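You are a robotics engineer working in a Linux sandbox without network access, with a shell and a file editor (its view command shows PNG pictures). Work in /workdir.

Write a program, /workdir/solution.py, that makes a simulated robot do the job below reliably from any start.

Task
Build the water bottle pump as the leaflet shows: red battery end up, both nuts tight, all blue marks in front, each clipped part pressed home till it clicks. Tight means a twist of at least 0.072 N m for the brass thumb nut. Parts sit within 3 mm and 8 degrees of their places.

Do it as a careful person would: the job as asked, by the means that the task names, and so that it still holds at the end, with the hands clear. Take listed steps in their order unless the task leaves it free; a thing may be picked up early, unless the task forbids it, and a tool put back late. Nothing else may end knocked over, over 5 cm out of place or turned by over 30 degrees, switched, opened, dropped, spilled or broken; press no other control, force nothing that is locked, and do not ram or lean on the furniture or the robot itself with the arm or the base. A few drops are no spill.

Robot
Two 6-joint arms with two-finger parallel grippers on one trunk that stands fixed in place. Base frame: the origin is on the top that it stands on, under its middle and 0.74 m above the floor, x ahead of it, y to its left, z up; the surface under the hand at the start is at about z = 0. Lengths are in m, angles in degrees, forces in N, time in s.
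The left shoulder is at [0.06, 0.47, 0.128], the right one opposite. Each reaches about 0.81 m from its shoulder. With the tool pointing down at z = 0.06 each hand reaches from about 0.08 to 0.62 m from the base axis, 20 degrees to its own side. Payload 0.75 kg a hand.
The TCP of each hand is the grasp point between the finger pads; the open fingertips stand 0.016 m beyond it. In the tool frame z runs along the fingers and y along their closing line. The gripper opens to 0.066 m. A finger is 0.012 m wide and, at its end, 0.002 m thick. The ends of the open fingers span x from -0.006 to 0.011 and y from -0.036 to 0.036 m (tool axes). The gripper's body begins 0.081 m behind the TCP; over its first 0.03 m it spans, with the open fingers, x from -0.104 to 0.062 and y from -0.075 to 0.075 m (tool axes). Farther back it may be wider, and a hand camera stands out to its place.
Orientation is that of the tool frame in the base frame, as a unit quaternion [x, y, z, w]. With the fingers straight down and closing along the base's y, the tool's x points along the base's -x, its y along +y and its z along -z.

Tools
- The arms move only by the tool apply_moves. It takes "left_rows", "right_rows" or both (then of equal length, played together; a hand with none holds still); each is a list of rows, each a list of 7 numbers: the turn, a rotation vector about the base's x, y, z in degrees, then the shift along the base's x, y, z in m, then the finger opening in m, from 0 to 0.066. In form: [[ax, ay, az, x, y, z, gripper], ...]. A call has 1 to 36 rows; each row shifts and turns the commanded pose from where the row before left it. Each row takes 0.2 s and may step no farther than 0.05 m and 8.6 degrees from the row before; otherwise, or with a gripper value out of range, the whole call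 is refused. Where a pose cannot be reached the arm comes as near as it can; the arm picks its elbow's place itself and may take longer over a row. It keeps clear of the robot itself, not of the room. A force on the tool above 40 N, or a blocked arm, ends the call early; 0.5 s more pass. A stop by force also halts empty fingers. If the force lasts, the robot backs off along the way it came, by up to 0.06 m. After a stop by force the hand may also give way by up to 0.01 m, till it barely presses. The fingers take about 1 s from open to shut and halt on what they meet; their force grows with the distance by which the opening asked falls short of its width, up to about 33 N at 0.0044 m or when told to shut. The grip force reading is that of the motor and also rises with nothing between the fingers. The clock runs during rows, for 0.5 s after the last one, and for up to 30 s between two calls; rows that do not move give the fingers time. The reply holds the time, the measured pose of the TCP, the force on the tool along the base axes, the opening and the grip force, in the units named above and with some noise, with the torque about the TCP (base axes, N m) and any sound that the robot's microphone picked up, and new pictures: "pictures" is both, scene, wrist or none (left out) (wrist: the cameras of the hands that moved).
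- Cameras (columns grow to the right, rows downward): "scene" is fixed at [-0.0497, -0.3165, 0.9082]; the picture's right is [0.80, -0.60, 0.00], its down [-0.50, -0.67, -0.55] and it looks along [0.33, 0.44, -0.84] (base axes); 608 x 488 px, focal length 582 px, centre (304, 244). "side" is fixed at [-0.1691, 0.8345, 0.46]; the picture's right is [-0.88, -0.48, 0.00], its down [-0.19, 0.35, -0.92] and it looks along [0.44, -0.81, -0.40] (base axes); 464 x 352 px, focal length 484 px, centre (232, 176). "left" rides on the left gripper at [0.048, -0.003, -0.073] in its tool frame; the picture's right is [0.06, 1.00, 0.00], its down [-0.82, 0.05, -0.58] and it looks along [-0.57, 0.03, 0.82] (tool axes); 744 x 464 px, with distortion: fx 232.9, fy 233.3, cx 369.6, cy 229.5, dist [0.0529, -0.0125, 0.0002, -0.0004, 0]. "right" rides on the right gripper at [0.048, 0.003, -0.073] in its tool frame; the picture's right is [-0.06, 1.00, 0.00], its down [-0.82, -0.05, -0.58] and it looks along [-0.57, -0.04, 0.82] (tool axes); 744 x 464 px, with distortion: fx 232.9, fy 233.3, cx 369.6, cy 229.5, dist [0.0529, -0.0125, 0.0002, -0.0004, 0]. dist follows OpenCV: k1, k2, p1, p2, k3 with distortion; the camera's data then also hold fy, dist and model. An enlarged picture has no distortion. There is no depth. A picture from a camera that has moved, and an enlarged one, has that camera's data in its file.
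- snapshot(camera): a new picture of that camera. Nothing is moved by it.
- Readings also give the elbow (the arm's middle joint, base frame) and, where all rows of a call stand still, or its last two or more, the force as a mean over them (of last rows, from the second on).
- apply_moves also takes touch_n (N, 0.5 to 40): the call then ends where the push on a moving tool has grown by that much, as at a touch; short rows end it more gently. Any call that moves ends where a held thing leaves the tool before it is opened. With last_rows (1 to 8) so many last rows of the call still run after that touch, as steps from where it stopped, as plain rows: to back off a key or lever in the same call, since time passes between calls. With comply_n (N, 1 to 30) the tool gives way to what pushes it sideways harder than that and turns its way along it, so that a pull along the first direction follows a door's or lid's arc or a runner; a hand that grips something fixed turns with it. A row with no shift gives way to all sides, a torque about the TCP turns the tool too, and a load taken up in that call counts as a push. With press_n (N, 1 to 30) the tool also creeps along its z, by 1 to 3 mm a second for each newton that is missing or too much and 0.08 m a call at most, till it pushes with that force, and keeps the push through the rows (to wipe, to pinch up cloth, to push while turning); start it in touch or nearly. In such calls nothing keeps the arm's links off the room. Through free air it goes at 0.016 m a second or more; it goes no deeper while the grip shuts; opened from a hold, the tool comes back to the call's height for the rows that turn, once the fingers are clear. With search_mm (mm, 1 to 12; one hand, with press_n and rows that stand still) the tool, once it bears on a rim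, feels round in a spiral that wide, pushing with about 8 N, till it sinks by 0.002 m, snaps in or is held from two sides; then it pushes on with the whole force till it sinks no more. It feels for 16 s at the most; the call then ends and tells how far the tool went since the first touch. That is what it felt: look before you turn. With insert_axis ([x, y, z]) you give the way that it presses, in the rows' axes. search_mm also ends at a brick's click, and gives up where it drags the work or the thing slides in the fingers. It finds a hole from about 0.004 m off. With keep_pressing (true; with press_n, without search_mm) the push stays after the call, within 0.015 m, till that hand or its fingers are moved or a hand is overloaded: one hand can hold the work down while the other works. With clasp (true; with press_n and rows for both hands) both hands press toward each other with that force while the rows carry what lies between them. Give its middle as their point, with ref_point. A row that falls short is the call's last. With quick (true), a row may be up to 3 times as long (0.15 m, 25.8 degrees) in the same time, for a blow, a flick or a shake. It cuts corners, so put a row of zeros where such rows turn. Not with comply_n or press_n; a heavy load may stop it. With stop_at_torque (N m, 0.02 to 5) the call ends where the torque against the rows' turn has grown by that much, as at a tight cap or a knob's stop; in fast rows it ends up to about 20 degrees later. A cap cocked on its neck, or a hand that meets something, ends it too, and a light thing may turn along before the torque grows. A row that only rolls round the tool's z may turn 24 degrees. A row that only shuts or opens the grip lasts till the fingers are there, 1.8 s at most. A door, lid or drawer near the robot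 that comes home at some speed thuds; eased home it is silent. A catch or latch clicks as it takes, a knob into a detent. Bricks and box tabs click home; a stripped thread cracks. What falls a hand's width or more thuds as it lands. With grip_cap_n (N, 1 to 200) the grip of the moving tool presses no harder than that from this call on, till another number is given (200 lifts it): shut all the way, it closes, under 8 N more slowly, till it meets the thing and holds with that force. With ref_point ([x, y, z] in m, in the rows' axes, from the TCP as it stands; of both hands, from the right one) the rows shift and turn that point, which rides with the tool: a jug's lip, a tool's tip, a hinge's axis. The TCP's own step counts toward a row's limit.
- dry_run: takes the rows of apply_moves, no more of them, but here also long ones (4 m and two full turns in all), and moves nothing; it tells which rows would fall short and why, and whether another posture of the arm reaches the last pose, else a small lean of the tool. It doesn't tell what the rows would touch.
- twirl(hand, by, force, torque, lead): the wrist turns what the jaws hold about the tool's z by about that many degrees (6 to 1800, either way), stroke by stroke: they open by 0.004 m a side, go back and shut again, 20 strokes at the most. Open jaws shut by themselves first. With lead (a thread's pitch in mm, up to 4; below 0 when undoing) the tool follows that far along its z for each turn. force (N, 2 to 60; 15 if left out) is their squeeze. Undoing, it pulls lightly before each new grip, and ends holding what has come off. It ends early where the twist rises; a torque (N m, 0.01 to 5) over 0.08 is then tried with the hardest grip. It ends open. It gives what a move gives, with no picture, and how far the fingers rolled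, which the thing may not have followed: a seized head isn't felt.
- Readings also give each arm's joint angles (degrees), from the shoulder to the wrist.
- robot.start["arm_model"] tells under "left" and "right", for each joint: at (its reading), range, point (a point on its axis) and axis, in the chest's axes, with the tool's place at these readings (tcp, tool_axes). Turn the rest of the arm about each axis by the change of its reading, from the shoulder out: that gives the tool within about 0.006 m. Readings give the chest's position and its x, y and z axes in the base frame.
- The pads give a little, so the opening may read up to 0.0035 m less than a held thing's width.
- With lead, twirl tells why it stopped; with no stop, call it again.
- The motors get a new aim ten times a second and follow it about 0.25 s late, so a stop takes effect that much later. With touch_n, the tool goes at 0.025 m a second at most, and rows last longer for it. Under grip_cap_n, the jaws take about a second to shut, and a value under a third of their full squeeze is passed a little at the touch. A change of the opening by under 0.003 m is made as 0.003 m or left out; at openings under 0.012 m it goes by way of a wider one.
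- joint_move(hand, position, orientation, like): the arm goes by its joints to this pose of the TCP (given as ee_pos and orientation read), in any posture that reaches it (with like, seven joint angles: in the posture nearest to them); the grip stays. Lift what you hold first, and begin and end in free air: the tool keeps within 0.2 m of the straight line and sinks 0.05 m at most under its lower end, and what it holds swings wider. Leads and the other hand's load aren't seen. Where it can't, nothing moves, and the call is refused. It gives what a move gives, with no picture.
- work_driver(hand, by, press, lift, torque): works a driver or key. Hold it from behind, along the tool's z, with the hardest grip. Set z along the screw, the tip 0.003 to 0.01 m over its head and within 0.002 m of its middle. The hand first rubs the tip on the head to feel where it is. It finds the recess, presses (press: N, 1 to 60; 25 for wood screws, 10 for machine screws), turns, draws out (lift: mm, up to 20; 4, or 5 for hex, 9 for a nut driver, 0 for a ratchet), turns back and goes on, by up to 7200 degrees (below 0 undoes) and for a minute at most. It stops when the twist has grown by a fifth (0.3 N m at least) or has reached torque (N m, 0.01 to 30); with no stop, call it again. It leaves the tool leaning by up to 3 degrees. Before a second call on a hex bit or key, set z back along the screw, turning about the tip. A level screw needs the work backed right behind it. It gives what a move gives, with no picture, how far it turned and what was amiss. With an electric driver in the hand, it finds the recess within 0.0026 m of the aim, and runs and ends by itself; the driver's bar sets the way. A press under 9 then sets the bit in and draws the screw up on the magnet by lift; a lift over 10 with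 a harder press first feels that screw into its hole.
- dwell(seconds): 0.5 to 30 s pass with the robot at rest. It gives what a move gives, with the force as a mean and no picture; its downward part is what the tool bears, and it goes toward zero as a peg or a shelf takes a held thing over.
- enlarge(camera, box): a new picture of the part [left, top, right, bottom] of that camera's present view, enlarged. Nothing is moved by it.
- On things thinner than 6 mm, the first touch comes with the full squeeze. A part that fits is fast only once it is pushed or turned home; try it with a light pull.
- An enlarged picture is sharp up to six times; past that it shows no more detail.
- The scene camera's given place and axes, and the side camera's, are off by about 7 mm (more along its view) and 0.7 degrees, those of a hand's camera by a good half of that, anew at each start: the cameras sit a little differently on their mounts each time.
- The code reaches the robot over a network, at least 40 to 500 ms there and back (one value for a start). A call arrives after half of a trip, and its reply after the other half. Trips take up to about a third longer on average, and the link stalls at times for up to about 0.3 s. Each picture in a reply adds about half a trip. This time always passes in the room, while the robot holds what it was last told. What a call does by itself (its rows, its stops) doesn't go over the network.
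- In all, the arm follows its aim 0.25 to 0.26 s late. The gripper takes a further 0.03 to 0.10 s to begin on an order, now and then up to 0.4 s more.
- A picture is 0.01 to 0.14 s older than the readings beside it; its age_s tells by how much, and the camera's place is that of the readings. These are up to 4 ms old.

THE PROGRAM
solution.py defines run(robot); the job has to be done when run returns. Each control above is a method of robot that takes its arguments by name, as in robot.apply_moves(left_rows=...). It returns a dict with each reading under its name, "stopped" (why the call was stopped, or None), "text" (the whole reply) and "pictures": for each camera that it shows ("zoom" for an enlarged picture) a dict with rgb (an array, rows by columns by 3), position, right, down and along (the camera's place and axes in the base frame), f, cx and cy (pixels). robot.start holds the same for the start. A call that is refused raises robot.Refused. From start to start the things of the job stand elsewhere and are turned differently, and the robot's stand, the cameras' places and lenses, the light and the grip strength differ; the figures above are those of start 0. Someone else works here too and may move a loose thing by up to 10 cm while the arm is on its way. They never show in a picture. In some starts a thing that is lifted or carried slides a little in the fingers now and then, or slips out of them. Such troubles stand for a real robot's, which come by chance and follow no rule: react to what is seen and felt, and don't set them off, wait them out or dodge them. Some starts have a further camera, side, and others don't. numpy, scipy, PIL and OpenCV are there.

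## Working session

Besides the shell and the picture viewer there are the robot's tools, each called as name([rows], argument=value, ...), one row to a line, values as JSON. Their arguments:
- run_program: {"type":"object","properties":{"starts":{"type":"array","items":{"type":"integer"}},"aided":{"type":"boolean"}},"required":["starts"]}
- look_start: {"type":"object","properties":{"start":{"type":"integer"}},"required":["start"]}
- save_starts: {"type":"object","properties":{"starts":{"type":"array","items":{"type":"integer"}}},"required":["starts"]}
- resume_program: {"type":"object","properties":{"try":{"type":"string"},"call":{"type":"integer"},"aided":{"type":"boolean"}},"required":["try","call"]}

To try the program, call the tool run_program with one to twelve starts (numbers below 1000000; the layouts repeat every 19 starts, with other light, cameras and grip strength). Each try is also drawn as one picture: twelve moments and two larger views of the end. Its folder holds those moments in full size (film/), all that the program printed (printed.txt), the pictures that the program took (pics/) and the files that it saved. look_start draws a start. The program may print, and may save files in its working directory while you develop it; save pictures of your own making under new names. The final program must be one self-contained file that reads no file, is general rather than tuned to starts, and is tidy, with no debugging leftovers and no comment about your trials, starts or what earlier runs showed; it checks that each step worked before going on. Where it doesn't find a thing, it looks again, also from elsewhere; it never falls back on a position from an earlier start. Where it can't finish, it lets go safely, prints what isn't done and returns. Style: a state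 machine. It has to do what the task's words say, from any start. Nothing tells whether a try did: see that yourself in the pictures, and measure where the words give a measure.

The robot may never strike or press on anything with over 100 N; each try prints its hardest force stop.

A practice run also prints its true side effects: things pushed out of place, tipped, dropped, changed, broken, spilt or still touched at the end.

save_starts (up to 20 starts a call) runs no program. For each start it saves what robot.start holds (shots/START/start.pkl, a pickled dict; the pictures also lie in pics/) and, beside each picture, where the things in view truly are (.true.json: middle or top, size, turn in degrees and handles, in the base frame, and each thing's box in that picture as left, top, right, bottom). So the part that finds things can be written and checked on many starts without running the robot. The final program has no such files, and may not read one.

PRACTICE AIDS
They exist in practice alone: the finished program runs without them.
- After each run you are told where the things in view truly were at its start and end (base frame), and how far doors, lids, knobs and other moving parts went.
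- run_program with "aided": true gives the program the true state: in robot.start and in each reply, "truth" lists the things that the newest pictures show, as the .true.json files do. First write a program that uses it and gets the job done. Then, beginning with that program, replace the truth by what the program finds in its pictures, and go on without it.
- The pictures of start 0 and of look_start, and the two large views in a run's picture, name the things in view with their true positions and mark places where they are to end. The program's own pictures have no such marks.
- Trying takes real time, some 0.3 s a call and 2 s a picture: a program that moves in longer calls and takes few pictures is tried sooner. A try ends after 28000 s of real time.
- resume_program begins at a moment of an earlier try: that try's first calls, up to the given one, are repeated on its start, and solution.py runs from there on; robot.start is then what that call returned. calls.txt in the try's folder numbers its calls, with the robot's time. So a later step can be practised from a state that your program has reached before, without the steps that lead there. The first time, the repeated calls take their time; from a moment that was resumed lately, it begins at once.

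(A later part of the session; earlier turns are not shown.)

```bash
cd /workdir; ls; wc -l src/*.py; cat src/a_geom.py src/e_arm.py
```

```text
__pycache__
aimlog.py
bundle.py
det.py
dev.py
devhead.py
ed.py
exp
go.sh
lg.sh
lib.py
mk.sh
mont.py
pics
runs
sh2.py
shots
show.py
sm.py
solution.py
src
src_ctx10a
src_ctx4
src_ctx5
src_ctx7a
src_ctx7b
src_ctx8a
src_ctx9a
start0
t1.py
t10.py
t11.py
t12.py
t13.py
t14.py
t15.py
t2.py
t3.py
t4.py
t5.py
t6.py
t7.py
t8.py
t9.py
top.py
tru.py
v
   153 src/a_geom.py
   219 src/b_shapes.py
    47 src/c_parts.py
   119 src/c_tkinds.py
   284 src/d_vision.py
   287 src/e_arm.py
   202 src/f_cell.py
   287 src/g_find.py
   247 src/h_plan.py
   141 src/i_handle.py
   182 src/j_fit.py
   165 src/k_job.py
  2333 total
import itertools
from dataclasses import dataclass, replace
from functools import lru_cache

import cv2
import numpy as np
from scipy.spatial import ConvexHull
from scipy.spatial.transform import Rotation

MM = 0.001
DEG = np.pi / 180
EX, EY, EZ = np.eye(3)


# ---------------------------------------------------------------------------
# Geometry: poses are 4 x 4 matrices, twists are [turn, shift]
# ---------------------------------------------------------------------------

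def norm(v):
    return np.sqrt((np.asarray(v) ** 2).sum(-1))


def unit(v):
    return v / np.maximum(norm(v), 1e-12)[..., None]


def rot(vector):
    return cv2.Rodrigues(np.asarray(vector, float))[0]


def rotvec(matrix):
    return Rotation.from_matrix(matrix[..., :3, :3]).as_rotvec()


def pose(R=None, p=(0, 0, 0)):
    T = np.eye(4)
    if R is not None:
        T[:3, :3] = R
    T[:3, 3] = p
    return T


def shift(x=0.0, y=0.0, z=0.0):
    return pose(None, (x, y, z))


def turn(axis, degrees):
    return pose(rot(np.asarray(axis) * degrees * DEG))


def inv(T):
    return np.linalg.inv(T)


def apply(T, points):
    return np.asarray(points) @ T[:3, :3].T + T[:3, 3]


def nudged(T, twist):
    """T turned about its own origin and shifted, both along the outer axes."""
    return pose(rot(twist[:3]) @ T[:3, :3], T[:3, 3] + twist[3:])


def twist_between(A, B):
    return np.r_[rotvec(B[:3, :3] @ A[:3, :3].T), B[:3, 3] - A[:3, 3]]


def swing(a, b):
    """The shortest rotation that takes direction a to direction b."""
    axis = np.cross(a, b)
    if norm(axis) < 1e-9:
        return np.eye(3) if a @ b > 0 else rot(np.pi * unit(np.cross(a, EX + 0.3 * EY)))
    return rot(unit(axis) * np.arctan2(norm(axis), a @ b))


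def angle(a, b):
    return np.arctan2(norm(np.cross(a, b)), np.dot(a, b))


def ball(middle, radius):
    """Points on a sphere."""
    return middle + radius * unit(np.array([way for way in itertools.product((-1.0, 0.0, 1.0), repeat=3) if any(way)]))


def level_grid(xs, ys, step):
    return np.array([(x, y, 0) for y in np.arange(*ys, step) for x in np.arange(*xs, step)])


def wrap(a):
    return (a + np.pi) % (2 * np.pi) - np.pi


class Chain:
    """Kinematics of one arm: waist, shoulder, elbow and a three-axis wrist."""

    JOINTS = [0, 1, 3, 4, 5, 6]

    def __init__(self, model, chest):
        at = np.array(model["at"])[self.JOINTS] * DEG
        points = np.array(model["point"])[self.JOINTS] + chest
        axes = np.array(model["axis"])[self.JOINTS]
        self.shoulder, elbow, wrist = points[1], points[2], points[4]
        tcp = np.array(model["tcp"]) + chest
        self.upper, self.fore, self.hand = norm(elbow - self.shoulder), norm(wrist - elbow), norm(tcp - wrist)
        self.signs = np.sign([axes[0, 2], 1, 1, axes[3] @ (wrist - elbow), 1, axes[5] @ (tcp - wrist)])
        self.limits = np.sort(np.array(model["range"])[self.JOINTS] * DEG * self.signs[:, None], axis=1)
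        rise = elbow - self.shoulder
        self.crook = np.arctan2(rise @ np.cross(axes[1], EZ), rise[2]) - at[1]

    def from_reading(self, angles):
        return np.array(angles)[self.JOINTS] * DEG * self.signs

    def to_reading(self, q):
        return np.insert(q * self.signs / DEG, 2, 0.0).tolist()

    def links(self, q):
        """The tool's pose, and a point on and the direction of each joint's axis."""
        R1 = rot(EZ * q[0])
        R3 = R1 @ rot(EY * (q[1] + q[2]))
        R4 = R3 @ rot(EZ * q[3])
        R6 = R4 @ rot(EY * q[4]) @ rot(EZ * q[5])
        elbow = self.shoulder + self.upper * (R1 @ rot(EY * (q[1] + self.crook)))[:, 2]
        wrist = elbow + self.fore * R3[:, 2]
        points = np.array([self.shoulder, self.shoulder, elbow, wrist, wrist, wrist])
        axes = np.array([EZ, R1[:, 1], R1[:, 1], R3[:, 2], R4[:, 1], R6[:, 2]])
        return pose(R6, wrist + self.hand * R6[:, 2]), points, axes

    def forward(self, q):
        return self.links(q)[0]

    def jacobian(self, q):
        T, points, axes = self.links(q)
        return np.vstack([axes.T, np.cross(axes, T[:3, 3] - points).T])

    def inverse(self, T):
        """Joint angles for one tool pose or many; out of reach, the arm is stretched."""
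        R = T[..., :3, :3]
        w = T[..., :3, 3] - self.hand * R[..., 2] - self.shoulder
        reach = norm(w)
        q0 = np.arctan2(w[..., 1], w[..., 0])
        cosine = (reach ** 2 - self.upper ** 2 - self.fore ** 2) / (2 * self.upper * self.fore)
        bend = np.arccos(np.clip(cosine, -1, 1))
        lean = (np.arccos(w[..., 2] / reach)
                - np.arctan2(self.fore * np.sin(bend), self.upper + self.fore * np.cos(bend)))
        forearm = Rotation.from_euler("ZY", np.stack([q0, lean + bend], -1).reshape(-1, 2)).as_matrix()
        W = np.swapaxes(forearm.reshape(R.shape), -1, -2) @ R
        return np.stack([q0, lean - self.crook, bend + self.crook, np.arctan2(W[..., 1, 2], W[..., 0, 2]),
                         np.arccos(np.clip(W[..., 2, 2], -1, 1)), np.arctan2(W[..., 2, 1], -W[..., 2, 0])], -1)

    def room(self, q):
        """How far (rad) the joints are from their limits and from a stretched elbow or wrist."""
        room = np.minimum(q - self.limits[:, 0], self.limits[:, 1] - q).min(-1)
        return np.minimum(room, np.minimum(q[..., 2] - self.crook, q[..., 4]) - 10 * DEG)


# ---------------------------------------------------------------------------
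# Arms: calibration of joints and camera, and moves that allow for sag and friction
# ---------------------------------------------------------------------------

WIDE_OPEN = 0.066
FINGER = lofted((15.7, -2.8, 7.8, 0, 2), (0, -10.5, 11.5, 0.3, 8), (-20, -20, 18.5, 2.4, 16.5), (-48, -31, 28, 5, 26.5),
                (-78, -22, 19, 6, 26.5))
PALM = [lofted((-72, -37, 25, -80, 80), (-105, -37, 25, -80, 80)),
        lofted((-63, 38, 66, -15, 15), (-100, 20, 66, -15, 15), (-135, 0, 25, -15, 15)),
        lofted((-88, -112, -30, -28, 28), (-145, -122, -30, -28, 28)),
        lofted((-100, -42, 42, -42, 42), (-250, -42, 42, -42, 42))]


def fingers(opening):
    return [(FINGER + EY * opening / 2) * [1, side, 1] for side in (1, -1)]


@lru_cache(maxsize=None)
def hand_hulls(opening_mm):
    return Hulls(*fingers(opening_mm * MM), *PALM)


class Trouble(Exception):
    """A step did not work out."""


def carry_twist(lever):
    """The matrix that restates a twist about a point `lever` farther on."""
    matrix = np.eye(6)
    matrix[3:, :3] = np.cross(np.eye(3), lever).T
    return matrix


def paced(length, speed):
    """Marks along a way, one for each row, that close up toward its end."""
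    left, step = [0.0], min(3 * MM, 0.2 * speed)
    while left[-1] + 1.7 * step < length or left[-1] + 0.2 * speed < length:
        left.append(left[-1] + step)
        step = min(2.5 * step, 0.2 * speed)
    return length - np.array(left[::-1])


class Calibration:
    """The errors of an arm's joint zeros, of its stand and of its camera's mount."""

    DOUBT = np.r_[np.array([1, 0.6, 0.6, 3, 3, 3, 0.4, 0.4, 1.5]) * DEG, np.array([15, 15, 5]) * MM,
                  np.full(3, 0.5 * DEG), np.full(3, 5 * MM)]
    FLOOR = spread_of(0.06, 0.15)

    def __init__(self, chain, mount):
        self.chain, self.drawn_mount, self.sightings = chain, mount, []
        self.spread = np.diag(self.DOUBT ** 2)
        self.adopt(np.zeros(18))

    def adopt(self, errors):
        shoulder = shift(*self.chain.shoulder)
        self.errors, self.zeros = errors, errors[:6]
        self.stand = nudged(shoulder, errors[6:12]) @ inv(shoulder)
        self.mount = nudged(self.drawn_mount, errors[12:])

    def tool(self, q):
        return self.stand @ self.chain.forward(q + self.zeros)

    def influence(self, q, point):
        """How the errors move a frame at `point` that rides with the camera."""
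        T = self.tool(q)
        return np.hstack([carry_twist(point - T[:3, 3]) @ self.chain.jacobian(q + self.zeros),
                          carry_twist(point - self.chain.shoulder),
                          carry_twist(point - apply(T, self.mount[:3, 3])) @ np.kron(np.eye(2), T[:3, :3])])

    def doubt(self, q, point):
        J = self.influence(q, point)
        return J @ self.spread @ J.T + self.FLOOR

    def add(self, q, seen, known, spread):
        """Learn from a thing whose pose is `known` and that the camera has `seen` in its own frame."""
        self.sightings.append((q, seen, known, inv(spread + self.FLOOR)))
        for trust in (1e6, 1e6, 100, 20, 20):
            H = np.diag(self.DOUBT ** -2)
            g = -H @ self.errors
            for q, seen, known, weight in self.sightings:
                miss = twist_between(self.tool(q) @ self.mount @ seen, known)
                weight = weight / (1 + miss @ weight @ miss / trust)
                J = self.influence(q, known[:3, 3])
                H, g = H + J.T @ weight @ J, g + J.T @ weight @ miss
            self.adopt(self.errors + np.linalg.solve(H, g))
        self.spread = inv(H)


class Arm:
    SAG = np.array([0, 2.4, 2.3, 5, 2, 0]) * DEG
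    FRICTION = np.array([0.31, 0.1, 0.1, 0.2, 0.17, 0.25]) * DEG
    LOAD_FRICTION = np.array([0, 1.3, 1.4, 0, 0, 0]) * DEG
    STIFFNESS = np.array([150, 320, 300, 25, 75, 20])

    def __init__(self, robot, name):
        start = robot.start
        self.robot, self.name = robot, name
        self.chain = Chain(start["arm_model"][name], np.array(start["chest position"]))
        self.lens, self.grey, self.heard = start["pictures"][name], 0.0, ""
        self.note(start)
        self.calibration = Calibration(self.chain, inv(self.chain.forward(self.q)) @ camera_pose(self.lens))
        self.aim, self.goal, self.astray, self.opening, self.rows = self.q, self.q, True, WIDE_OPEN, []
        self.trim, self.lessons = np.zeros(6), 0
        self.part, self.hold, self.grasp = None, None, None

    def note(self, reply):
        R = Rotation.from_quat(reply[self.name + "_orientation"]).as_matrix()
        self.q = self.chain.inverse(pose(R, reply[self.name + "_ee_pos"]))
        self.width, self.force, self.torque = (np.array(reply[f"{self.name}_{key}"])[()]
                                               for key in ("grip_width", "contact_force", "ft_torque"))
        self.reply = reply
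        self.heard += reply.get("heard", "")

    @property
    def T(self):
        return self.calibration.tool(self.q)

    @property
    def camera(self):
        return self.T @ self.calibration.mount

    @property
    def hand(self):
        return Body(hand_hulls(round(self.width / MM)), self.T)

    @property
    def clicked(self):
        return "snap" in self.heard or "click" in self.heard

    @property
    def load(self):
        return Body(self.part.shape, self.T @ self.hold)

    def forearm(self, q):
        """Points along the forearm's axis."""
        points = apply(self.calibration.stand, self.chain.links(q + self.calibration.zeros)[1])
        return np.linspace(points[2], points[3], 8)

    def joints(self, T):
        """The readings at which the tool has the pose (or poses) T, and the room that the joints have there."""
        q = self.chain.inverse(inv(self.calibration.stand) @ T)
        read = q - self.calibration.zeros
        return read, np.minimum(self.chain.room(read), q[..., 2] - self.chain.crook - 6 * DEG)

    def play(self, q):
        """The middle and the half width of the band in which the joints may rest beside their aims."""
        T, points, axes = self.chain.links(q)
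        levers = (np.cross(EZ, apply(T, -0.1 * EZ) - points) * axes).sum(1)
        return self.SAG * levers + self.trim, self.FRICTION + self.LOAD_FRICTION * np.abs(levers)

    def aim_for(self, q, ways=0):
        sag, friction = self.play(q)
        return q - sag + ways * friction

    def rows_to(self, start, aim):
        step = twist_between(self.chain.forward(start), self.chain.forward(aim))
        only_rolls = (start == aim)[:5].all()
        if norm(step[:3]) > (23 if only_rolls else 8.5) * DEG or norm(step[3:]) > 0.049:
            return self.rows_to(start, (start + aim) / 2) + self.rows_to((start + aim) / 2, aim)
        return [[*(step[:3] / DEG).tolist(), *step[3:].tolist(), float(self.opening)]]

    def queue(self, aims):
        """Add a row for each of some joint aims to those that are to be played."""
        for aim in aims:
            self.rows += self.rows_to(self.aim, aim)
            self.aim = aim

    def send(self, aims, **options):
        self.queue(aims)
        rows, self.rows = self.rows, []
        for first in range(0, len(rows), 36):
            self.note(self.robot.apply_moves(**{self.name + "_rows": rows[first:first + 36]}, **options))
            if self.reply["stopped"] or "out of reach" in self.reply["text"]:
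                self.aim, self.astray = self.aim_for(self.q), True
                raise Trouble(self.reply["stopped"] or f"the {self.name} arm has fallen short")

    def take_aim(self):
        """Make the commanded pose known by commanding the present one; only in free air."""
        aim = self.aim_for(self.q)
        T = self.chain.forward(aim)
        self.note(self.robot.joint_move(hand=self.name, position=T[:3, 3].tolist(), like=self.chain.to_reading(aim),
                                        orientation=Rotation.from_matrix(T[:3, :3]).as_quat().tolist()))
        self.aim, self.astray = aim, False

    def follow(self, path, speed=0.22):
        """Go through joint readings, slowing down toward the last."""
        self.trim, self.lessons, self.goal = np.zeros(6), 0, path[-1]
        if self.astray:
            self.take_aim()
        path = np.array([self.q, *path])
        legs = np.diff(path, axis=0)
        twists = np.array([self.chain.jacobian(q + leg / 2) @ leg for q, leg in zip(path, legs)])
        marks = np.r_[0, np.cumsum(np.maximum(norm(twists[:, 3:]), 0.32 * norm(twists[:, :3])) + 1e-9)]
        aims = []
        for mark in paced(marks[-1], speed):
            i = min(np.searchsorted(marks, mark), len(legs)) - 1
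            q = path[i] + legs[i] * (mark - marks[i]) / (marks[i + 1] - marks[i])
            aims.append(self.aim_for(q, np.sign(legs[i])))
        self.send(aims + aims[-1:])

    def slide(self, move, speed=0.08, first=np.zeros(6), point=FINGERTIP, free=True):
        """Move a point of the tool by the twist `first` at once and then by `move` in a straight line."""
        T, q, aims = nudged(self.chain.forward(self.aim), first * [1, 1, 1, 0, 0, 0]), self.q, []
        aim, start = self.chain.inverse(T), apply(self.T, point) + first[3:]
        for mark in [*paced(norm(move), speed), norm(move)]:
            (sag, friction), tool = self.play(q), self.calibration.tool(q)
            J = (carry_twist(tool[:3, :3] @ point) @ self.chain.jacobian(q + self.calibration.zeros))[3:]
            steer = inv(self.chain.jacobian(aim))[:, 3:]
            wanted, across = start + mark * unit(move) - apply(tool, point), unit(J[:, 0])
            lead = np.zeros(3)
            if abs(wanted @ across) < 0.25 * MM:
                wanted -= across * (wanted @ across)
                lead = across * (q - sag - aim)[0] / (steer[0] @ across)
            for _ in range(200):
                miss = wanted - J @ (np.clip(q, aim + steer @ lead + sag - friction, aim + steer @ lead + sag + friction) - q)
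                if norm(miss) < 0.15 * MM:
                    break
                lead += 0.5 * miss
                if norm(lead) > 0.1:
                    raise Trouble(f"the {self.name} arm is at the end of its reach")
            T = shift(*lead) @ T
            aim = self.chain.inverse(T)
            q = np.clip(q, aim + sag - friction, aim + sag + friction)
            aims.append(aim)
        self.send(aims)
        if free:
            self.lessons += 1
            self.trim += (self.q - q) / min(self.lessons + 0.3, 3)

    def approach(self, goal, way, stops, point=FINGERTIP):
        """Bring the tool toward a pose along a line, correcting one of its points at each distance (mm) in `stops`."""
        for left in np.array(stops) * MM:
            miss = apply(goal, point) - left * way - apply(self.T, point)
            askew = twist_between(self.T, goal)[:3]
            askew *= self.lessons == 1 and norm(askew) > 0.7 * DEG
            self.slide(way * (miss @ way), first=np.r_[askew, miss - way * (miss @ way)], point=point)
            trace("  approach", left / MM, (apply(self.T, point) - apply(goal, point) + left * way) / MM, twist_between(goal, self.T)[:3] / DEG, self.force)
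            if self.lessons > 1 and norm(apply(goal, point) - left * way - apply(self.T, point)) > 7 * MM:
                raise Trouble(f"the {self.name} hand has met something")

    def bear_down(self, T, force):
        """Push the fingertips down with a force, at the height that they have, over their place in the pose T."""
        T = shift(z=(apply(self.T, FINGERTIP) - apply(T, FINGERTIP))[2]) @ T
        q = self.joints(T)[0]
        give = -force * (carry_twist(T[:3, :3] @ FINGERTIP) @ self.chain.jacobian(q + self.calibration.zeros))[5] / self.STIFFNESS
        self.send(list(np.linspace(self.aim, self.aim_for(q, np.tanh(give / self.play(q)[1])) + give, 4)[1:]))

    def nudge(self, move):
        """Begin the next move by drawing the fingertips a little aside; it takes the shaking of a roll to get them there."""
        J = (carry_twist(self.T[:3, :3] @ FINGERTIP) @ self.chain.jacobian(self.q + self.calibration.zeros))[3:]
        give = (J / self.STIFFNESS * [0, 1, 1, 1, 1, 0]).T
        self.queue([self.aim + give @ np.linalg.solve(J @ give, move)])

    def relax(self):
        """Begin the next move by no longer pushing on anything."""
        self.queue([self.aim_for(self.q)])

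    def roll_to(self, roll, rows=1, **options):
        self.send([np.r_[self.aim[:5], step] for step in np.linspace(self.aim[5], roll, rows + 1)[1:]], **options)

    def grip(self, opening, wait=True):
        self.opening = opening
        (self.send if wait else self.queue)([self.aim])

    def wait(self, seconds):
        self.note(self.robot.dwell(seconds=seconds))

    def view(self, points):
        """An enlarged picture of the hand's camera that just holds the points, with the fingers masked."""
        lens, local = self.lens, apply(inv(self.camera), points)
        rays = local[:, :2] / np.maximum(local[:, 2:], 0.01)
        square = np.minimum((rays ** 2).sum(1, keepdims=True), 4)
        pixels = rays * (1 + lens["dist"][0] * square + lens["dist"][1] * square ** 2) * lens["f"] + [lens["cx"], lens["cy"]]
        full = np.array(lens["rgb"].shape[1::-1])
        size = np.clip(np.ptp(pixels, axis=0), full[1] / 6, full)
        corner = np.clip((pixels.min(0) + pixels.max(0) - size) / 2, 0, full - size)
        for _ in range(4):
            before = self.T[:3, 3]
            picture = self.robot.enlarge(camera=self.name, box=np.r_[corner, corner + size].tolist())["pictures"]["zoom"]
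            self.q = self.chain.inverse(camera_pose(picture) @ inv(self.calibration.drawn_mount))
            if norm(self.T[:3, 3] - before) < 0.8 * MM:
                break
        masks = [np.vstack([ball(corner, 0.6 * MM) for corner in apply(self.T, finger)]) for finger in fingers(self.width)]
        return View(picture, self.camera, masks, self.grey)
```

```bash
cd /workdir; cat src/c_parts.py src/c_tkinds.py src/f_cell.py
```

```text
# ---------------------------------------------------------------------------
# The kit's parts, in mm, each upright as it sits in the pump with its front toward -x
# ---------------------------------------------------------------------------

OVAL = (0, 18)
BASE = Shape(
    filled([(28.55, 23.45), (28.55, 33.95), (25.4, 33.95), (25.4, 37.25), (23.3, 39.95)], "pale", half=OVAL, step=2),
    Solid([(8.05, 39.95), (12.4, 39.95), (12.4, 45.8), (9.35, 45.95), (8.05, 43.65)], "pale", at=(0, 11, 0)),
    Solid([(9.4, 39.95), (12.1, 39.95), (12.1, 53.85), (10.7, 53.95), (9.4, 51.65)], "dark", at=(0, -15.5, 0)),
    *(filled([(1.98, 39.95), (1.98, 116.5)], "steel", at=(0, y, 0), rims=False) for y in (-34, 34)))
VALVE = Shape(filled([(7.52, 0.15), (7.52, 11.2), (4, 14.8)], "red"))
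BATTERY = Shape(filled([(8.91, 0.4), (8.91, 53.5), (8.91, 62.9)], "blue blue red red red"),
                filled([(3.93, 62.9), (3.93, 64.5)], "steel"))
HEAD = Shape(Solid([(CORE, 9), (8.2, 9), (8.2, 0), (13, 0), (13, 8.95), (13, 12.05), (13, 21.6), (12.6, 22.1),
                    (5.6, 22.1), (4.4, 19.5), (4.4, 15), (CORE, 15)], "dark" + " cream" * 3 + " dark" + " cream" * 7))
MOTOR = Shape(filled([(2.7, 0), (3.75, 1), (3.75, 5.4)], "brass"),
              filled([(12, 5.4), (12, 34.35), (12, 38.8)], "steel steel dark dark dark"))
SPACER = Shape(tube(2.58, 5.97, 0, 66.9, "white"))
NUT = Shape(Solid([(2.4, 0), (7.2, 0), (7.3, 9.5), (6.9, 10), (2.4, 10)], "brass"))
RING = Shape(Solid([(9.7, 0), (16, 0), (16, 7.5), (15.6, 8), (9.7, 8)], "sky"))
KEY = Shape(filled([(2.9, 0), (2.9, 5.5)], "steel"), filled([(11.75, 5.5), (11.75, 13.2), (11.2, 14)], "steel"))
SHELL = Shape(tube(26, 28.5, 0, 94.4, "gloss gloss gloss dark", half=OVAL, step=2))
SHELL_MARK = np.array([(-28.7, y, z) for y in range(-5, 6, 2) for z in (3, 5.5, 8)]) * MM
SHELL_TURNS = shift(*SHELL.middle) @ np.array([np.eye(4), *(turn(axis, 180) for axis in np.eye(3))]) @ shift(*-SHELL.middle)
LID = Shape(
    filled([(25.4, 0), (25.4, 5.9), (28.5, 5.9), (28.5, 15.4), (26.05, 18)], "dark", half=OVAL, step=2),
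    Solid([(3.3, 18), (8.87, 18), (8.87, 26.3), (4.5, 26.4), (3.3, 24.8)], "white", at=(0, -16, 0)),
    Solid([(4.4, 18), (8.03, 18), (8.03, 26), (5.6, 26), (4.4, 23.8)], "steel", at=(0, 26, 0)))
SPOUT_LINE = [(0, 0, 23.9), (0, 0, 35.3), (0, 2.5, 40.1), (0, 7.1, 42.65), (0, 56.3, 48.5), (0, 60.8, 47.6),
              (0, 64.5, 44.2), (0, 70.4, 29.45)]
SPOUT_ARM = unit(np.subtract(SPOUT_LINE[4], SPOUT_LINE[3]))
SPOUT = Shape(filled([(2.75, 0.1), (3.82, 1.2), (3.82, 7)], "steel"), filled([(7.33, 7), (7.33, 23.9)], "dark", step=0.6),
              *(bar(a, b, 3.47, "steel") for a, b in zip(SPOUT_LINE, SPOUT_LINE[1:])))
CIRCUIT = Shape(
    block((21.9, 79.9, 1.6), (0, 0, 0), "green"), *(block((9.1, 40.1, 1.6), (x, 0, 0), "green") for x in (-15.5, 15.5)),
    block((13.8, 13.8, 8.6), (0, 0, 1.6), "dark"), block((8.2, 14.1, 0.3), (-16, 0, 6.2), "blue"),
    filled([(3.05, 10.2), (3.05, 11.7)], "red"), *(tube(3, 3.01, 0, 1.6, "green", at=(0, y, 0)) for y in (-34, 34)))
BOARD_TOP = 9 * MM
BOARD = Shape(block((269.7, 619.7, 8.7), (-20, 0, -9), "board", step=6))
HOLDERS = [Shape(solid) for solid in (
    tube(9.55, 13, 0.4, 11, "dark", at=(-35, 100, 0)), tube(4.55, 13.05, 0.4, 7, "dark", at=(-105, 225, 0)),
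    tube(3.7, 10.5, 0.4, 8, "dark", at=(-105, -245, 0)), tube(4.3, 9.4, 0.2, 8.8, "dark", at=(50, -283, 0)),
    block((15.8, 6, 43.6), (50, -246, 0), "dark", step=2), tube(35, 35.95, 0, 13, "dark", step=2),
    *(block((31.6, 7.1, 11.8), (50, y, 0), "dark", step=2) for y in (141.8, 188.2)),
    *(block((8.9, 33.5, 28.5), (x, 0, 0), "dark", step=2) for x in (-33.4, 33.4)))]


FINGERTIP = np.array([2.5, 0, 15.7]) * MM
DOWN = np.diag([-1.0, 1.0, -1.0])


@dataclass(eq=False)
class Grasp:
    """The tool's pose in a part's frame; only a `final` grasp will do for fitting the part."""
    T: np.ndarray
    width: float
    cost: float
    final: bool

    @property
    def is_pinch(self):
        return self.width < 5.5 * MM


def grasps(point, width, bites, pitches, facings=(0,), final=True, offset=2, axis=EZ, cost=0.0):
    """Grasps of a point (mm) on an axis that the fingertips pass by each bite, pitched either way about the closing line."""
    return [Grasp(pose(swing(EZ, axis), np.array(point) * MM) @ turn(EZ, facing) @ turn(EY, pitch) @ pose(DOWN)
                  @ shift(-offset * MM, 0, bite * MM - FINGERTIP[2]), width * MM, cost + 0.25 * rank, final)
            for rank, bite in enumerate(bites) for facing in facings for pitch in sorted({*pitches, *np.negative(pitches)})]


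def pinches(*settings):
    """Grasps of the shell's wall at its round sides, each by its pitch and the fingertips' x and depth (mm).

    They go only so deep that the inner finger, which widens toward its root, stays clear of the rim."""
    return [Grasp(way_round @ shift(0, 44.5 * MM, SHELL.high[2]) @ turn(EZ, facing) @ shift(x * MM, 0, -depth * MM)
                  @ turn(EY, pitch) @ pose(DOWN) @ shift(*-FINGERTIP), 5 * MM, 0.12 * rank, False)
            for rank, (pitch, x, depth) in enumerate(settings) for facing in (0, 180) for way_round in SHELL_TURNS]


@dataclass(eq=False)
class Kind:
    """What there is to know of a kind of part.

    `cue` is the paint that gives it away (None: only its edges do), `tilts` are the ways in which it may be found,
    `rests` those in which it may be put down, and `entry` is how far above its seat (mm) it first meets the pump.
    A part that clips in has `pushes`, the ways of setting the fingertips on it.
    Some parts can be `passed` from hand to hand."""
    shape: Shape
    cue: str
    tilts: tuple
    rests: tuple
    entry: float
    grasps: list
    pushes: list = ()
    round: bool = True
    passed: bool = False


def pushes(height, opening, facings=(0,)):
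    return grasps((0, 0, height), opening, (0,), (0, 10), facings, offset=2.5)


def asides(heights, width, bites, ends=None):
    """Grasps for turning a round part over or getting it out of a corner: at each height, or else by its ends."""
    choices = [grasp for rank, height in enumerate(heights)
               for grasp in grasps((0, 0, height), width, bites, TURNING, final=False, cost=0.3 * (rank > 0))]
    if ends:
        choices += grasps((0, 0, np.mean(ends)), np.ptp(ends), (2, -2), (0,), (0, 180), final=False, axis=EY, cost=0.3)
    return choices


FLATS, BROADSIDES = (90, 270), (0, 15, 35, 145, 165, 180, 195, 215, 325, 345)
UPRIGHT, TURNING = (0, 15, 30, 45), (40, 50, 70, 90, 110, 130, 140, 165)
KINDS = dict(
    valve=Kind(VALVE, "red", (0, 25, 90, 180), (0, 90), 6.1, grasps((0, 0, 9.5), 15, (3,), UPRIGHT) + asides((6,), 15, (3,))),
    battery=Kind(BATTERY, "red", (0, 90, 180), (0, 90), 14,
                 grasps((0, 0, 54), 17.8, (7, 3.5), UPRIGHT) + asides((32, 16, 48), 17.8, (4,))),
    head=Kind(HEAD, "cream", (0, 25, 90, 155, 180), (0, 90), 8.5,
              grasps((0, 0, 13), 26, (7, 4), UPRIGHT) + asides((11,), 26, (7, 3), (0, 22.1)), pushes(22.1, 16)),
    motor=Kind(MOTOR, None, (0, 90, 180), (90,), 5.4,
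               grasps((0, 0, 26), 24, (7, 4), UPRIGHT) + asides((22, 13, 31), 24, (6, 3), (0, 38.8)), pushes(38.8, 13)),
    spacer=Kind(SPACER, None, (0, 90), (0, 90), 77,
                grasps((0, 0, 57), 11.9, (7, 3), (0, 15, 30)) + asides((45, 22), 11.9, (3.5, 2))),
    circuit=Kind(CIRCUIT, "green", (0,), (0,), 10,
                 grasps((0, 0, 0.8), 40.1, (7, 0.5), (0, 15), FLATS)
                 + grasps((0, 0, 6), 13.8, (3,), (0, 20), (0, 180), final=False), round=False),
    nut=Kind(NUT, "brass", (0, 90), (0,), 8.5,
             grasps((0, 0, 6), 14.5, (4,), (0,), offset=0) + grasps((0, 0, 6.5), 14.5, (3, 1.5), (0, 20, 40, 50), final=False)),
    shell=Kind(SHELL, "dark", (0, -90), (0, 180), 85,
               grasps((0, 0, 82), 57, (7,), UPRIGHT, FLATS) + grasps((0, 0, 14), 57, (7,), (135, 150), FLATS, final=False)
               + pinches((-40, 7.5, 7.4), (30, -7, 6.7), (-46, 7.9, 5.3), (38, -7.6, 4), (-54, 9.5, 3), (46, -9.8, 2.4)),
               pushes(94.4, 64, (56, 124, 236, 304)), round=False, passed=True),
    lid=Kind(LID, "dark", (0, 180), (0,), 5.9, grasps((0, 0, 12), 57, (2.5,), (0, 15, 30), FLATS), pushes(18, 34, FLATS),
             round=False),
    spout=Kind(SPOUT, None, (0, 90, -90), (90, -90), 7,
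               grasps((0, 0, 31), 6.9, (4,), (0, 15, 30), (90,)) + grasps((0, 0, 31), 6.9, (4,), (0, 15, 30), (270,), cost=0.3)
               + grasps((0, 0, 32), 6.9, (4,), (45,), FLATS)
               + grasps((0, 0, 13), 14.7, (4.5, 3), (90, 105, 120), BROADSIDES, final=False)
               + grasps((0, 38, 46.3), 6.9, (3.5, 1.8), (45, 65, 85, 125), BROADSIDES, final=False, axis=SPOUT_ARM),
               grasps((0, 0, 30), 6.9, (4,), (0,), FLATS, offset=0), round=False, passed=True),
    ring=Kind(RING, "sky", (0, 25, 90), (0,), 8.3, grasps((0, 0, 5), 32, (3, 1.8), UPRIGHT)),
    key=Kind(KEY, None, (0, 30, 90, 180), (0,), 5.5, grasps((0, 0, 10), 23.5, (2.5, 1.5), UPRIGHT), pushes(14, 13)))

# The leaflet's steps: each part and its seat in the base's frame.
STEPS = [("valve", 11, 41), ("battery", -15.5, 40.1), ("head", 11, 46.5), ("motor", 11, 63.2), ("spacer", 34, 39.95),
         ("spacer", -34, 39.95), ("circuit", 0, 107.4), ("nut", 34, 109), ("nut", -34, 109), ("shell", 0, 33.95),
         ("lid", 0, 122.45), ("spout", 26, 141.45), ("ring", -16, 140.45), ("key", -16, 143.25)]


@dataclass(eq=False)
class Part(Body):
    """A part of the kit; its pose is None while it is not known."""
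    name: str
    seat: np.ndarray
    pushed: int = 0
    strokes: int = 0
    secured: bool = False
    fitted: bool = False
    mark_seen: bool = False

    @property
    def kind(self):
        return KINDS[self.name]


# ---------------------------------------------------------------------------
# The work cell: what is in the way, and how the hands get about and look
# ---------------------------------------------------------------------------

FLOORS = [lofted((-9, -900, 900, -900, 900), (-300, -900, 900, -900, 900)),
          lofted((0, -155, 115, -310, 310), (-99, -155, 115, -310, 310))]
# The leaflet and the bins beside the board, with room to spare and, for a part in a corner, with less of it.
CLUTTER = [lofted((-9, 168, 400, -340, 160), (270, 316, 400, -340, 160)),
           lofted((-9, 122, 400, 187, 600), (80, 122, 400, 187, 600)),
           lofted((-9, -170, 400, 362, 600), (48, -170, 400, 362, 600))]
CLOSE_CLUTTER = [zone + 4 * MM * (EX + EY) for zone in CLUTTER]
UNSEEN = lofted((-9, -400, 400, -600, 600), (150, -400, 400, -600, 600))
TRUNK = [lofted((0, -60, 60, -60, 60), (900, -160, 60, -160, 160)),
         *(lofted((0, -100, 135, y - 85, y + 85), (100, -100, 120, y - 70, y + 70)) for y in (-470, 470))]
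FOREARM_RADIUS = 0.05
GAZE = unit(np.array([0, -0.5, 1]))


def attitudes(*tilts):
    """Tool poses that lean from straight down by each tilt, every way and with every roll."""
    return np.array([turn(EZ, way) @ turn(EX, tilt) @ turn(EZ, roll - way) @ pose(DOWN)
                     for tilt in tilts for way in range(0, 360 if tilt else 1, 30) for roll in range(0, 360, 20)])


STEEP, SHALLOW = attitudes(0, 15, 30, 45), attitudes(40, 55, 70)


class Obstacles:
    CELL = 0.016

    def __init__(self, points, zones):
        cells, self.cell_of = np.unique(np.round(points / self.CELL), axis=0, return_inverse=True)
        self.points, self.cells, self.zones = points, cells * self.CELL, zones

    def gap_to(self, thing, points, T, enough):
        """How far a thing at the pose T, with its own points, is from the obstacles; `enough` at the most."""
        R, p = T[:3, :3], T[:3, 3]
        gap = min(enough, self.zones.distance(apply(T, points)).min())
        if gap > -3 * MM:
            near = thing.distance((self.cells - p) @ R) < gap + 0.87 * self.CELL
            if near.any():
                gap = min(gap, thing.distance((self.points[near[self.cell_of.ravel()]] - p) @ R).min())
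        return gap

    def hand_gap(self, T, opening, enough=0.02):
        hand = hand_hulls(round(opening / MM))
        return self.gap_to(hand, hand.points, T, enough)

    def body_gap(self, body, enough=0.02):
        return self.gap_to(body.shape, body.shape.hull[::3], body.T, enough)

    def forearm_gap(self, arm, q):
        forearm = arm.forearm(q)
        return min(self.zones.distance(forearm).min(), norm(self.cells - forearm[:, None]).min()) - FOREARM_RADIUS

    def arm_gap(self, arm, q, enough=0.02):
        """The same for an arm at the readings q, with what it holds."""
        T = arm.calibration.tool(q)
        gap = self.hand_gap(T, max(arm.opening, arm.width), min(self.forearm_gap(arm, q), enough))
        return self.body_gap(Body(arm.part.shape, T @ arm.hold), gap) if arm.part else gap


class Cell:
    """The arms, the board with the pump's base (its pose is `frame`) and the parts.

    `snags` are the tool poses near which something has gone wrong with the present part,
    and `doubted` the places at which a close look did not show it."""

    def __init__(self, robot):
        self.robot = robot
        self.arms = [Arm(robot, "left"), Arm(robot, "right")]
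        self.parts = [Part(KINDS[name].shape, None, name, shift(0, y * MM, z * MM)) for name, y, z in STEPS]
        self.fixtures, self.frame, self.zones, self.snags, self.doubted = [], None, None, [], []

    def lay_out(self, frame):
        self.frame = frame
        self.fixtures = [Body(shape, frame) for shape in (BOARD, BASE, *HOLDERS)]
        self.fence([*CLUTTER, UNSEEN])

    def fence(self, zones):
        """Keep the hands out of some zones of the board's frame, and off the table, the board and the trunk."""
        self.zones = Hulls(*(apply(self.frame, zone) for zone in (*FLOORS, *zones)), *TRUNK)

    @property
    def base(self):
        return self.fixtures[1]

    def other(self, arm):
        return self.arms[arm is self.arms[0]]

    def bodies(self, without=()):
        """The fixtures and those parts whose places are known and that no hand holds."""
        held = [arm.part for arm in self.arms]
        return self.fixtures + [part for part in self.parts if part.T is not None and part not in (*held, *without)]

    def obstacles(self, without=(), arm=None):
        """What the hands have to keep off; for a given arm that includes the other one."""
        points = [apply(body.T, body.shape.hull) for body in self.bodies(without)[1:]]
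        if arm:
            other = self.other(arm)
            points.append(apply(other.T, other.hand.shape.points))
            points += [ball(point, FOREARM_RADIUS) for point in other.forearm(other.q)]
            if other.part and other.part not in without:
                points.append(apply(other.T @ other.hold, other.part.shape.hull))
        return Obstacles(np.vstack(points), self.zones)

    def route(self, arm, q, obstacles, flare):
        """Joint readings that lead clear of everything to q, by as low a way as there is, or None.

        The room that is kept grows away from both ends, by `flare` for each radian."""
        def leg_is_clear(a, b):
            length = np.abs(b - a) @ [0.6, 0.6, 0.45, 0.25, 0.25, 0.12]
            for t in sorted(spaced(length, 0.02), key=lambda t: abs(t - 0.5)):
                here = a + t * (b - a)
                needed = min(0.018, *(gap - 1.5 * MM + flare * np.abs(here - end).max() for end, gap in ends))
                if obstacles.arm_gap(arm, here, needed) < needed:
                    return False
            return True

        def raised(end):
            T, above = arm.calibration.tool(end), [(0.0, end)]
            inward = unit((arm.chain.shoulder - T[:3, 3]) * [1, 1, 0])
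            for height, pull in itertools.product((0.03, 0.06, 0.1, 0.15, 0.22), (0, 0.6, -0.4)):
                over, room = arm.joints(shift(*(height * (EZ + pull * inward))) @ T)
                if room > 2 * DEG:
                    above.append((height * (1 + abs(pull)), over))
            waist_out = np.eye(6)[0] * np.sign(arm.chain.shoulder[1]) * 12 * DEG
            above += [(cost + 0.12, over + waist_out) for cost, over in above[:5:4]]
            return above

        ends = [(end, obstacles.arm_gap(arm, end, 0.3 * flare + 3 * MM)) for end in (arm.q, q)]
        pairs = sorted(itertools.product(raised(arm.q), raised(q)), key=lambda pair: pair[0][0] + pair[1][0])
        checked, ends_only, by_home = {}, [], [self.home(arm)]
        for between, ((_, a), (_, b)) in itertools.product((ends_only, by_home), pairs):
            for leg in ((arm.q, a), (b, q), *itertools.pairwise([a, *between, b])):
                key = tuple(map(id, leg))
                if key not in checked:
                    checked[key] = leg_is_clear(*leg)
                if not checked[key]:
                    break
            else:
                return [a, *between, b, q]
        return None

    def travel(self, arm, goals, must=True):
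        """Take the arm to the first of some joint readings that it can get to; tell whether it got to one."""
        obstacles = self.obstacles(arm=arm)
        for flare, q in itertools.product((0.03, 0.012), itertools.islice(goals, 6)):
            if path := self.route(arm, q, obstacles, flare):
                arm.follow(path)
                return True
        if must:
            raise Trouble(f"the {arm.name} arm has no clear way")
        return False

    def home(self, arm):
        return arm.joints(pose(DOWN, (0.29, arm.chain.shoulder[1], 0.25)))[0]

    def park(self, arm):
        if not arm.part and np.abs(arm.q - self.home(arm)).max() > 8 * DEG:
            self.travel(arm, [self.home(arm)])

    def viewpoints(self, arm, target, distance, leans):
        """Tool poses and joint readings at which the hand's camera sees the target past the fingers."""
        poses = leans.copy()
        poses[:, :3, 3] = target - leans[:, :3, :3] @ apply(arm.calibration.mount, distance * GAZE)
        q, room = arm.joints(poses)
        return poses[room > 4 * DEG], q[room > 4 * DEG]

    def calibrate(self, arm, count=12):
        """Learn the arm's errors from views of the base, each chosen to tell as much as possible."""
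        calibration, known = arm.calibration, self.frame @ shift(z=0.045)
        target, tried, misses = apply(self.frame, 0.06 * EZ), [], 0
        floor, greys = apply(self.frame, level_grid((-0.14, 0.1), (-0.16, 0.16), 0.01)), []
        obstacles = self.obstacles(arm=arm)
        for attempt in range(2 * count):
            unsure = len(calibration.sightings) < 3
            choices = np.vstack([self.viewpoints(arm, target, distance, STEEP[(attempt + k) % 5::5])[1]
                                 for k, distance in enumerate((0.32, 0.36) if unsure else (0.23, 0.28, 0.35))])
            merits = [np.linalg.slogdet(calibration.doubt(q, known[:3, 3]))[1] - 0.8 * np.abs(q - arm.q).max()
                      - sum(5 * (np.abs(q - old).max() < 0.5) for old in tried) for q in choices]
            self.travel(arm, (q for q in choices[np.argsort(merits)[::-1]] if obstacles.arm_gap(arm, q) > 0.015))
            tried.append(arm.q)
            doubt = calibration.doubt(arm.q, known[:3, 3]) + spread_of(0.7 + 0.5 * misses, 2 + 6 * misses)
            reach, seen = 1.8 * np.sqrt(np.trace(doubt[3:, 3:])), known
            for reach in [reach, 0.012] if reach > 0.015 else [reach]:
                frame = seen @ inv(known) @ self.frame
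                view = arm.view(ball(apply(frame, 0.06 * EZ), 0.068 + reach))
                fit = fit_bodies([view], [Body(body.shape, frame) for body in self.fixtures], seen, doubt, reach,
                                 tries=8 if reach > 0.01 else 2, guesses=40 if reach > 0.01 else 4)
                seen, doubt = fit.T, spread_of(2, 8)
            trace("calibrate", arm.name, reach / MM, fit.score, twist_between(known, fit.T) / UNITS)
            misses = min(misses + 1, 4) if fit.score < 0.5 else 0
            if not misses:
                calibration.add(arm.q, inv(view.T) @ fit.T, known, fit.spread)
                greys.extend(view.colours(floor[view.shows(floor)]))
                if len(calibration.sightings) >= count and norm(fit.T[:3, 3] - known[:3, 3]) < 2 * MM:
                    arm.grey = np.median(greys, axis=0)
                    return
        raise Trouble(f"the {arm.name} arm could not be calibrated")
```

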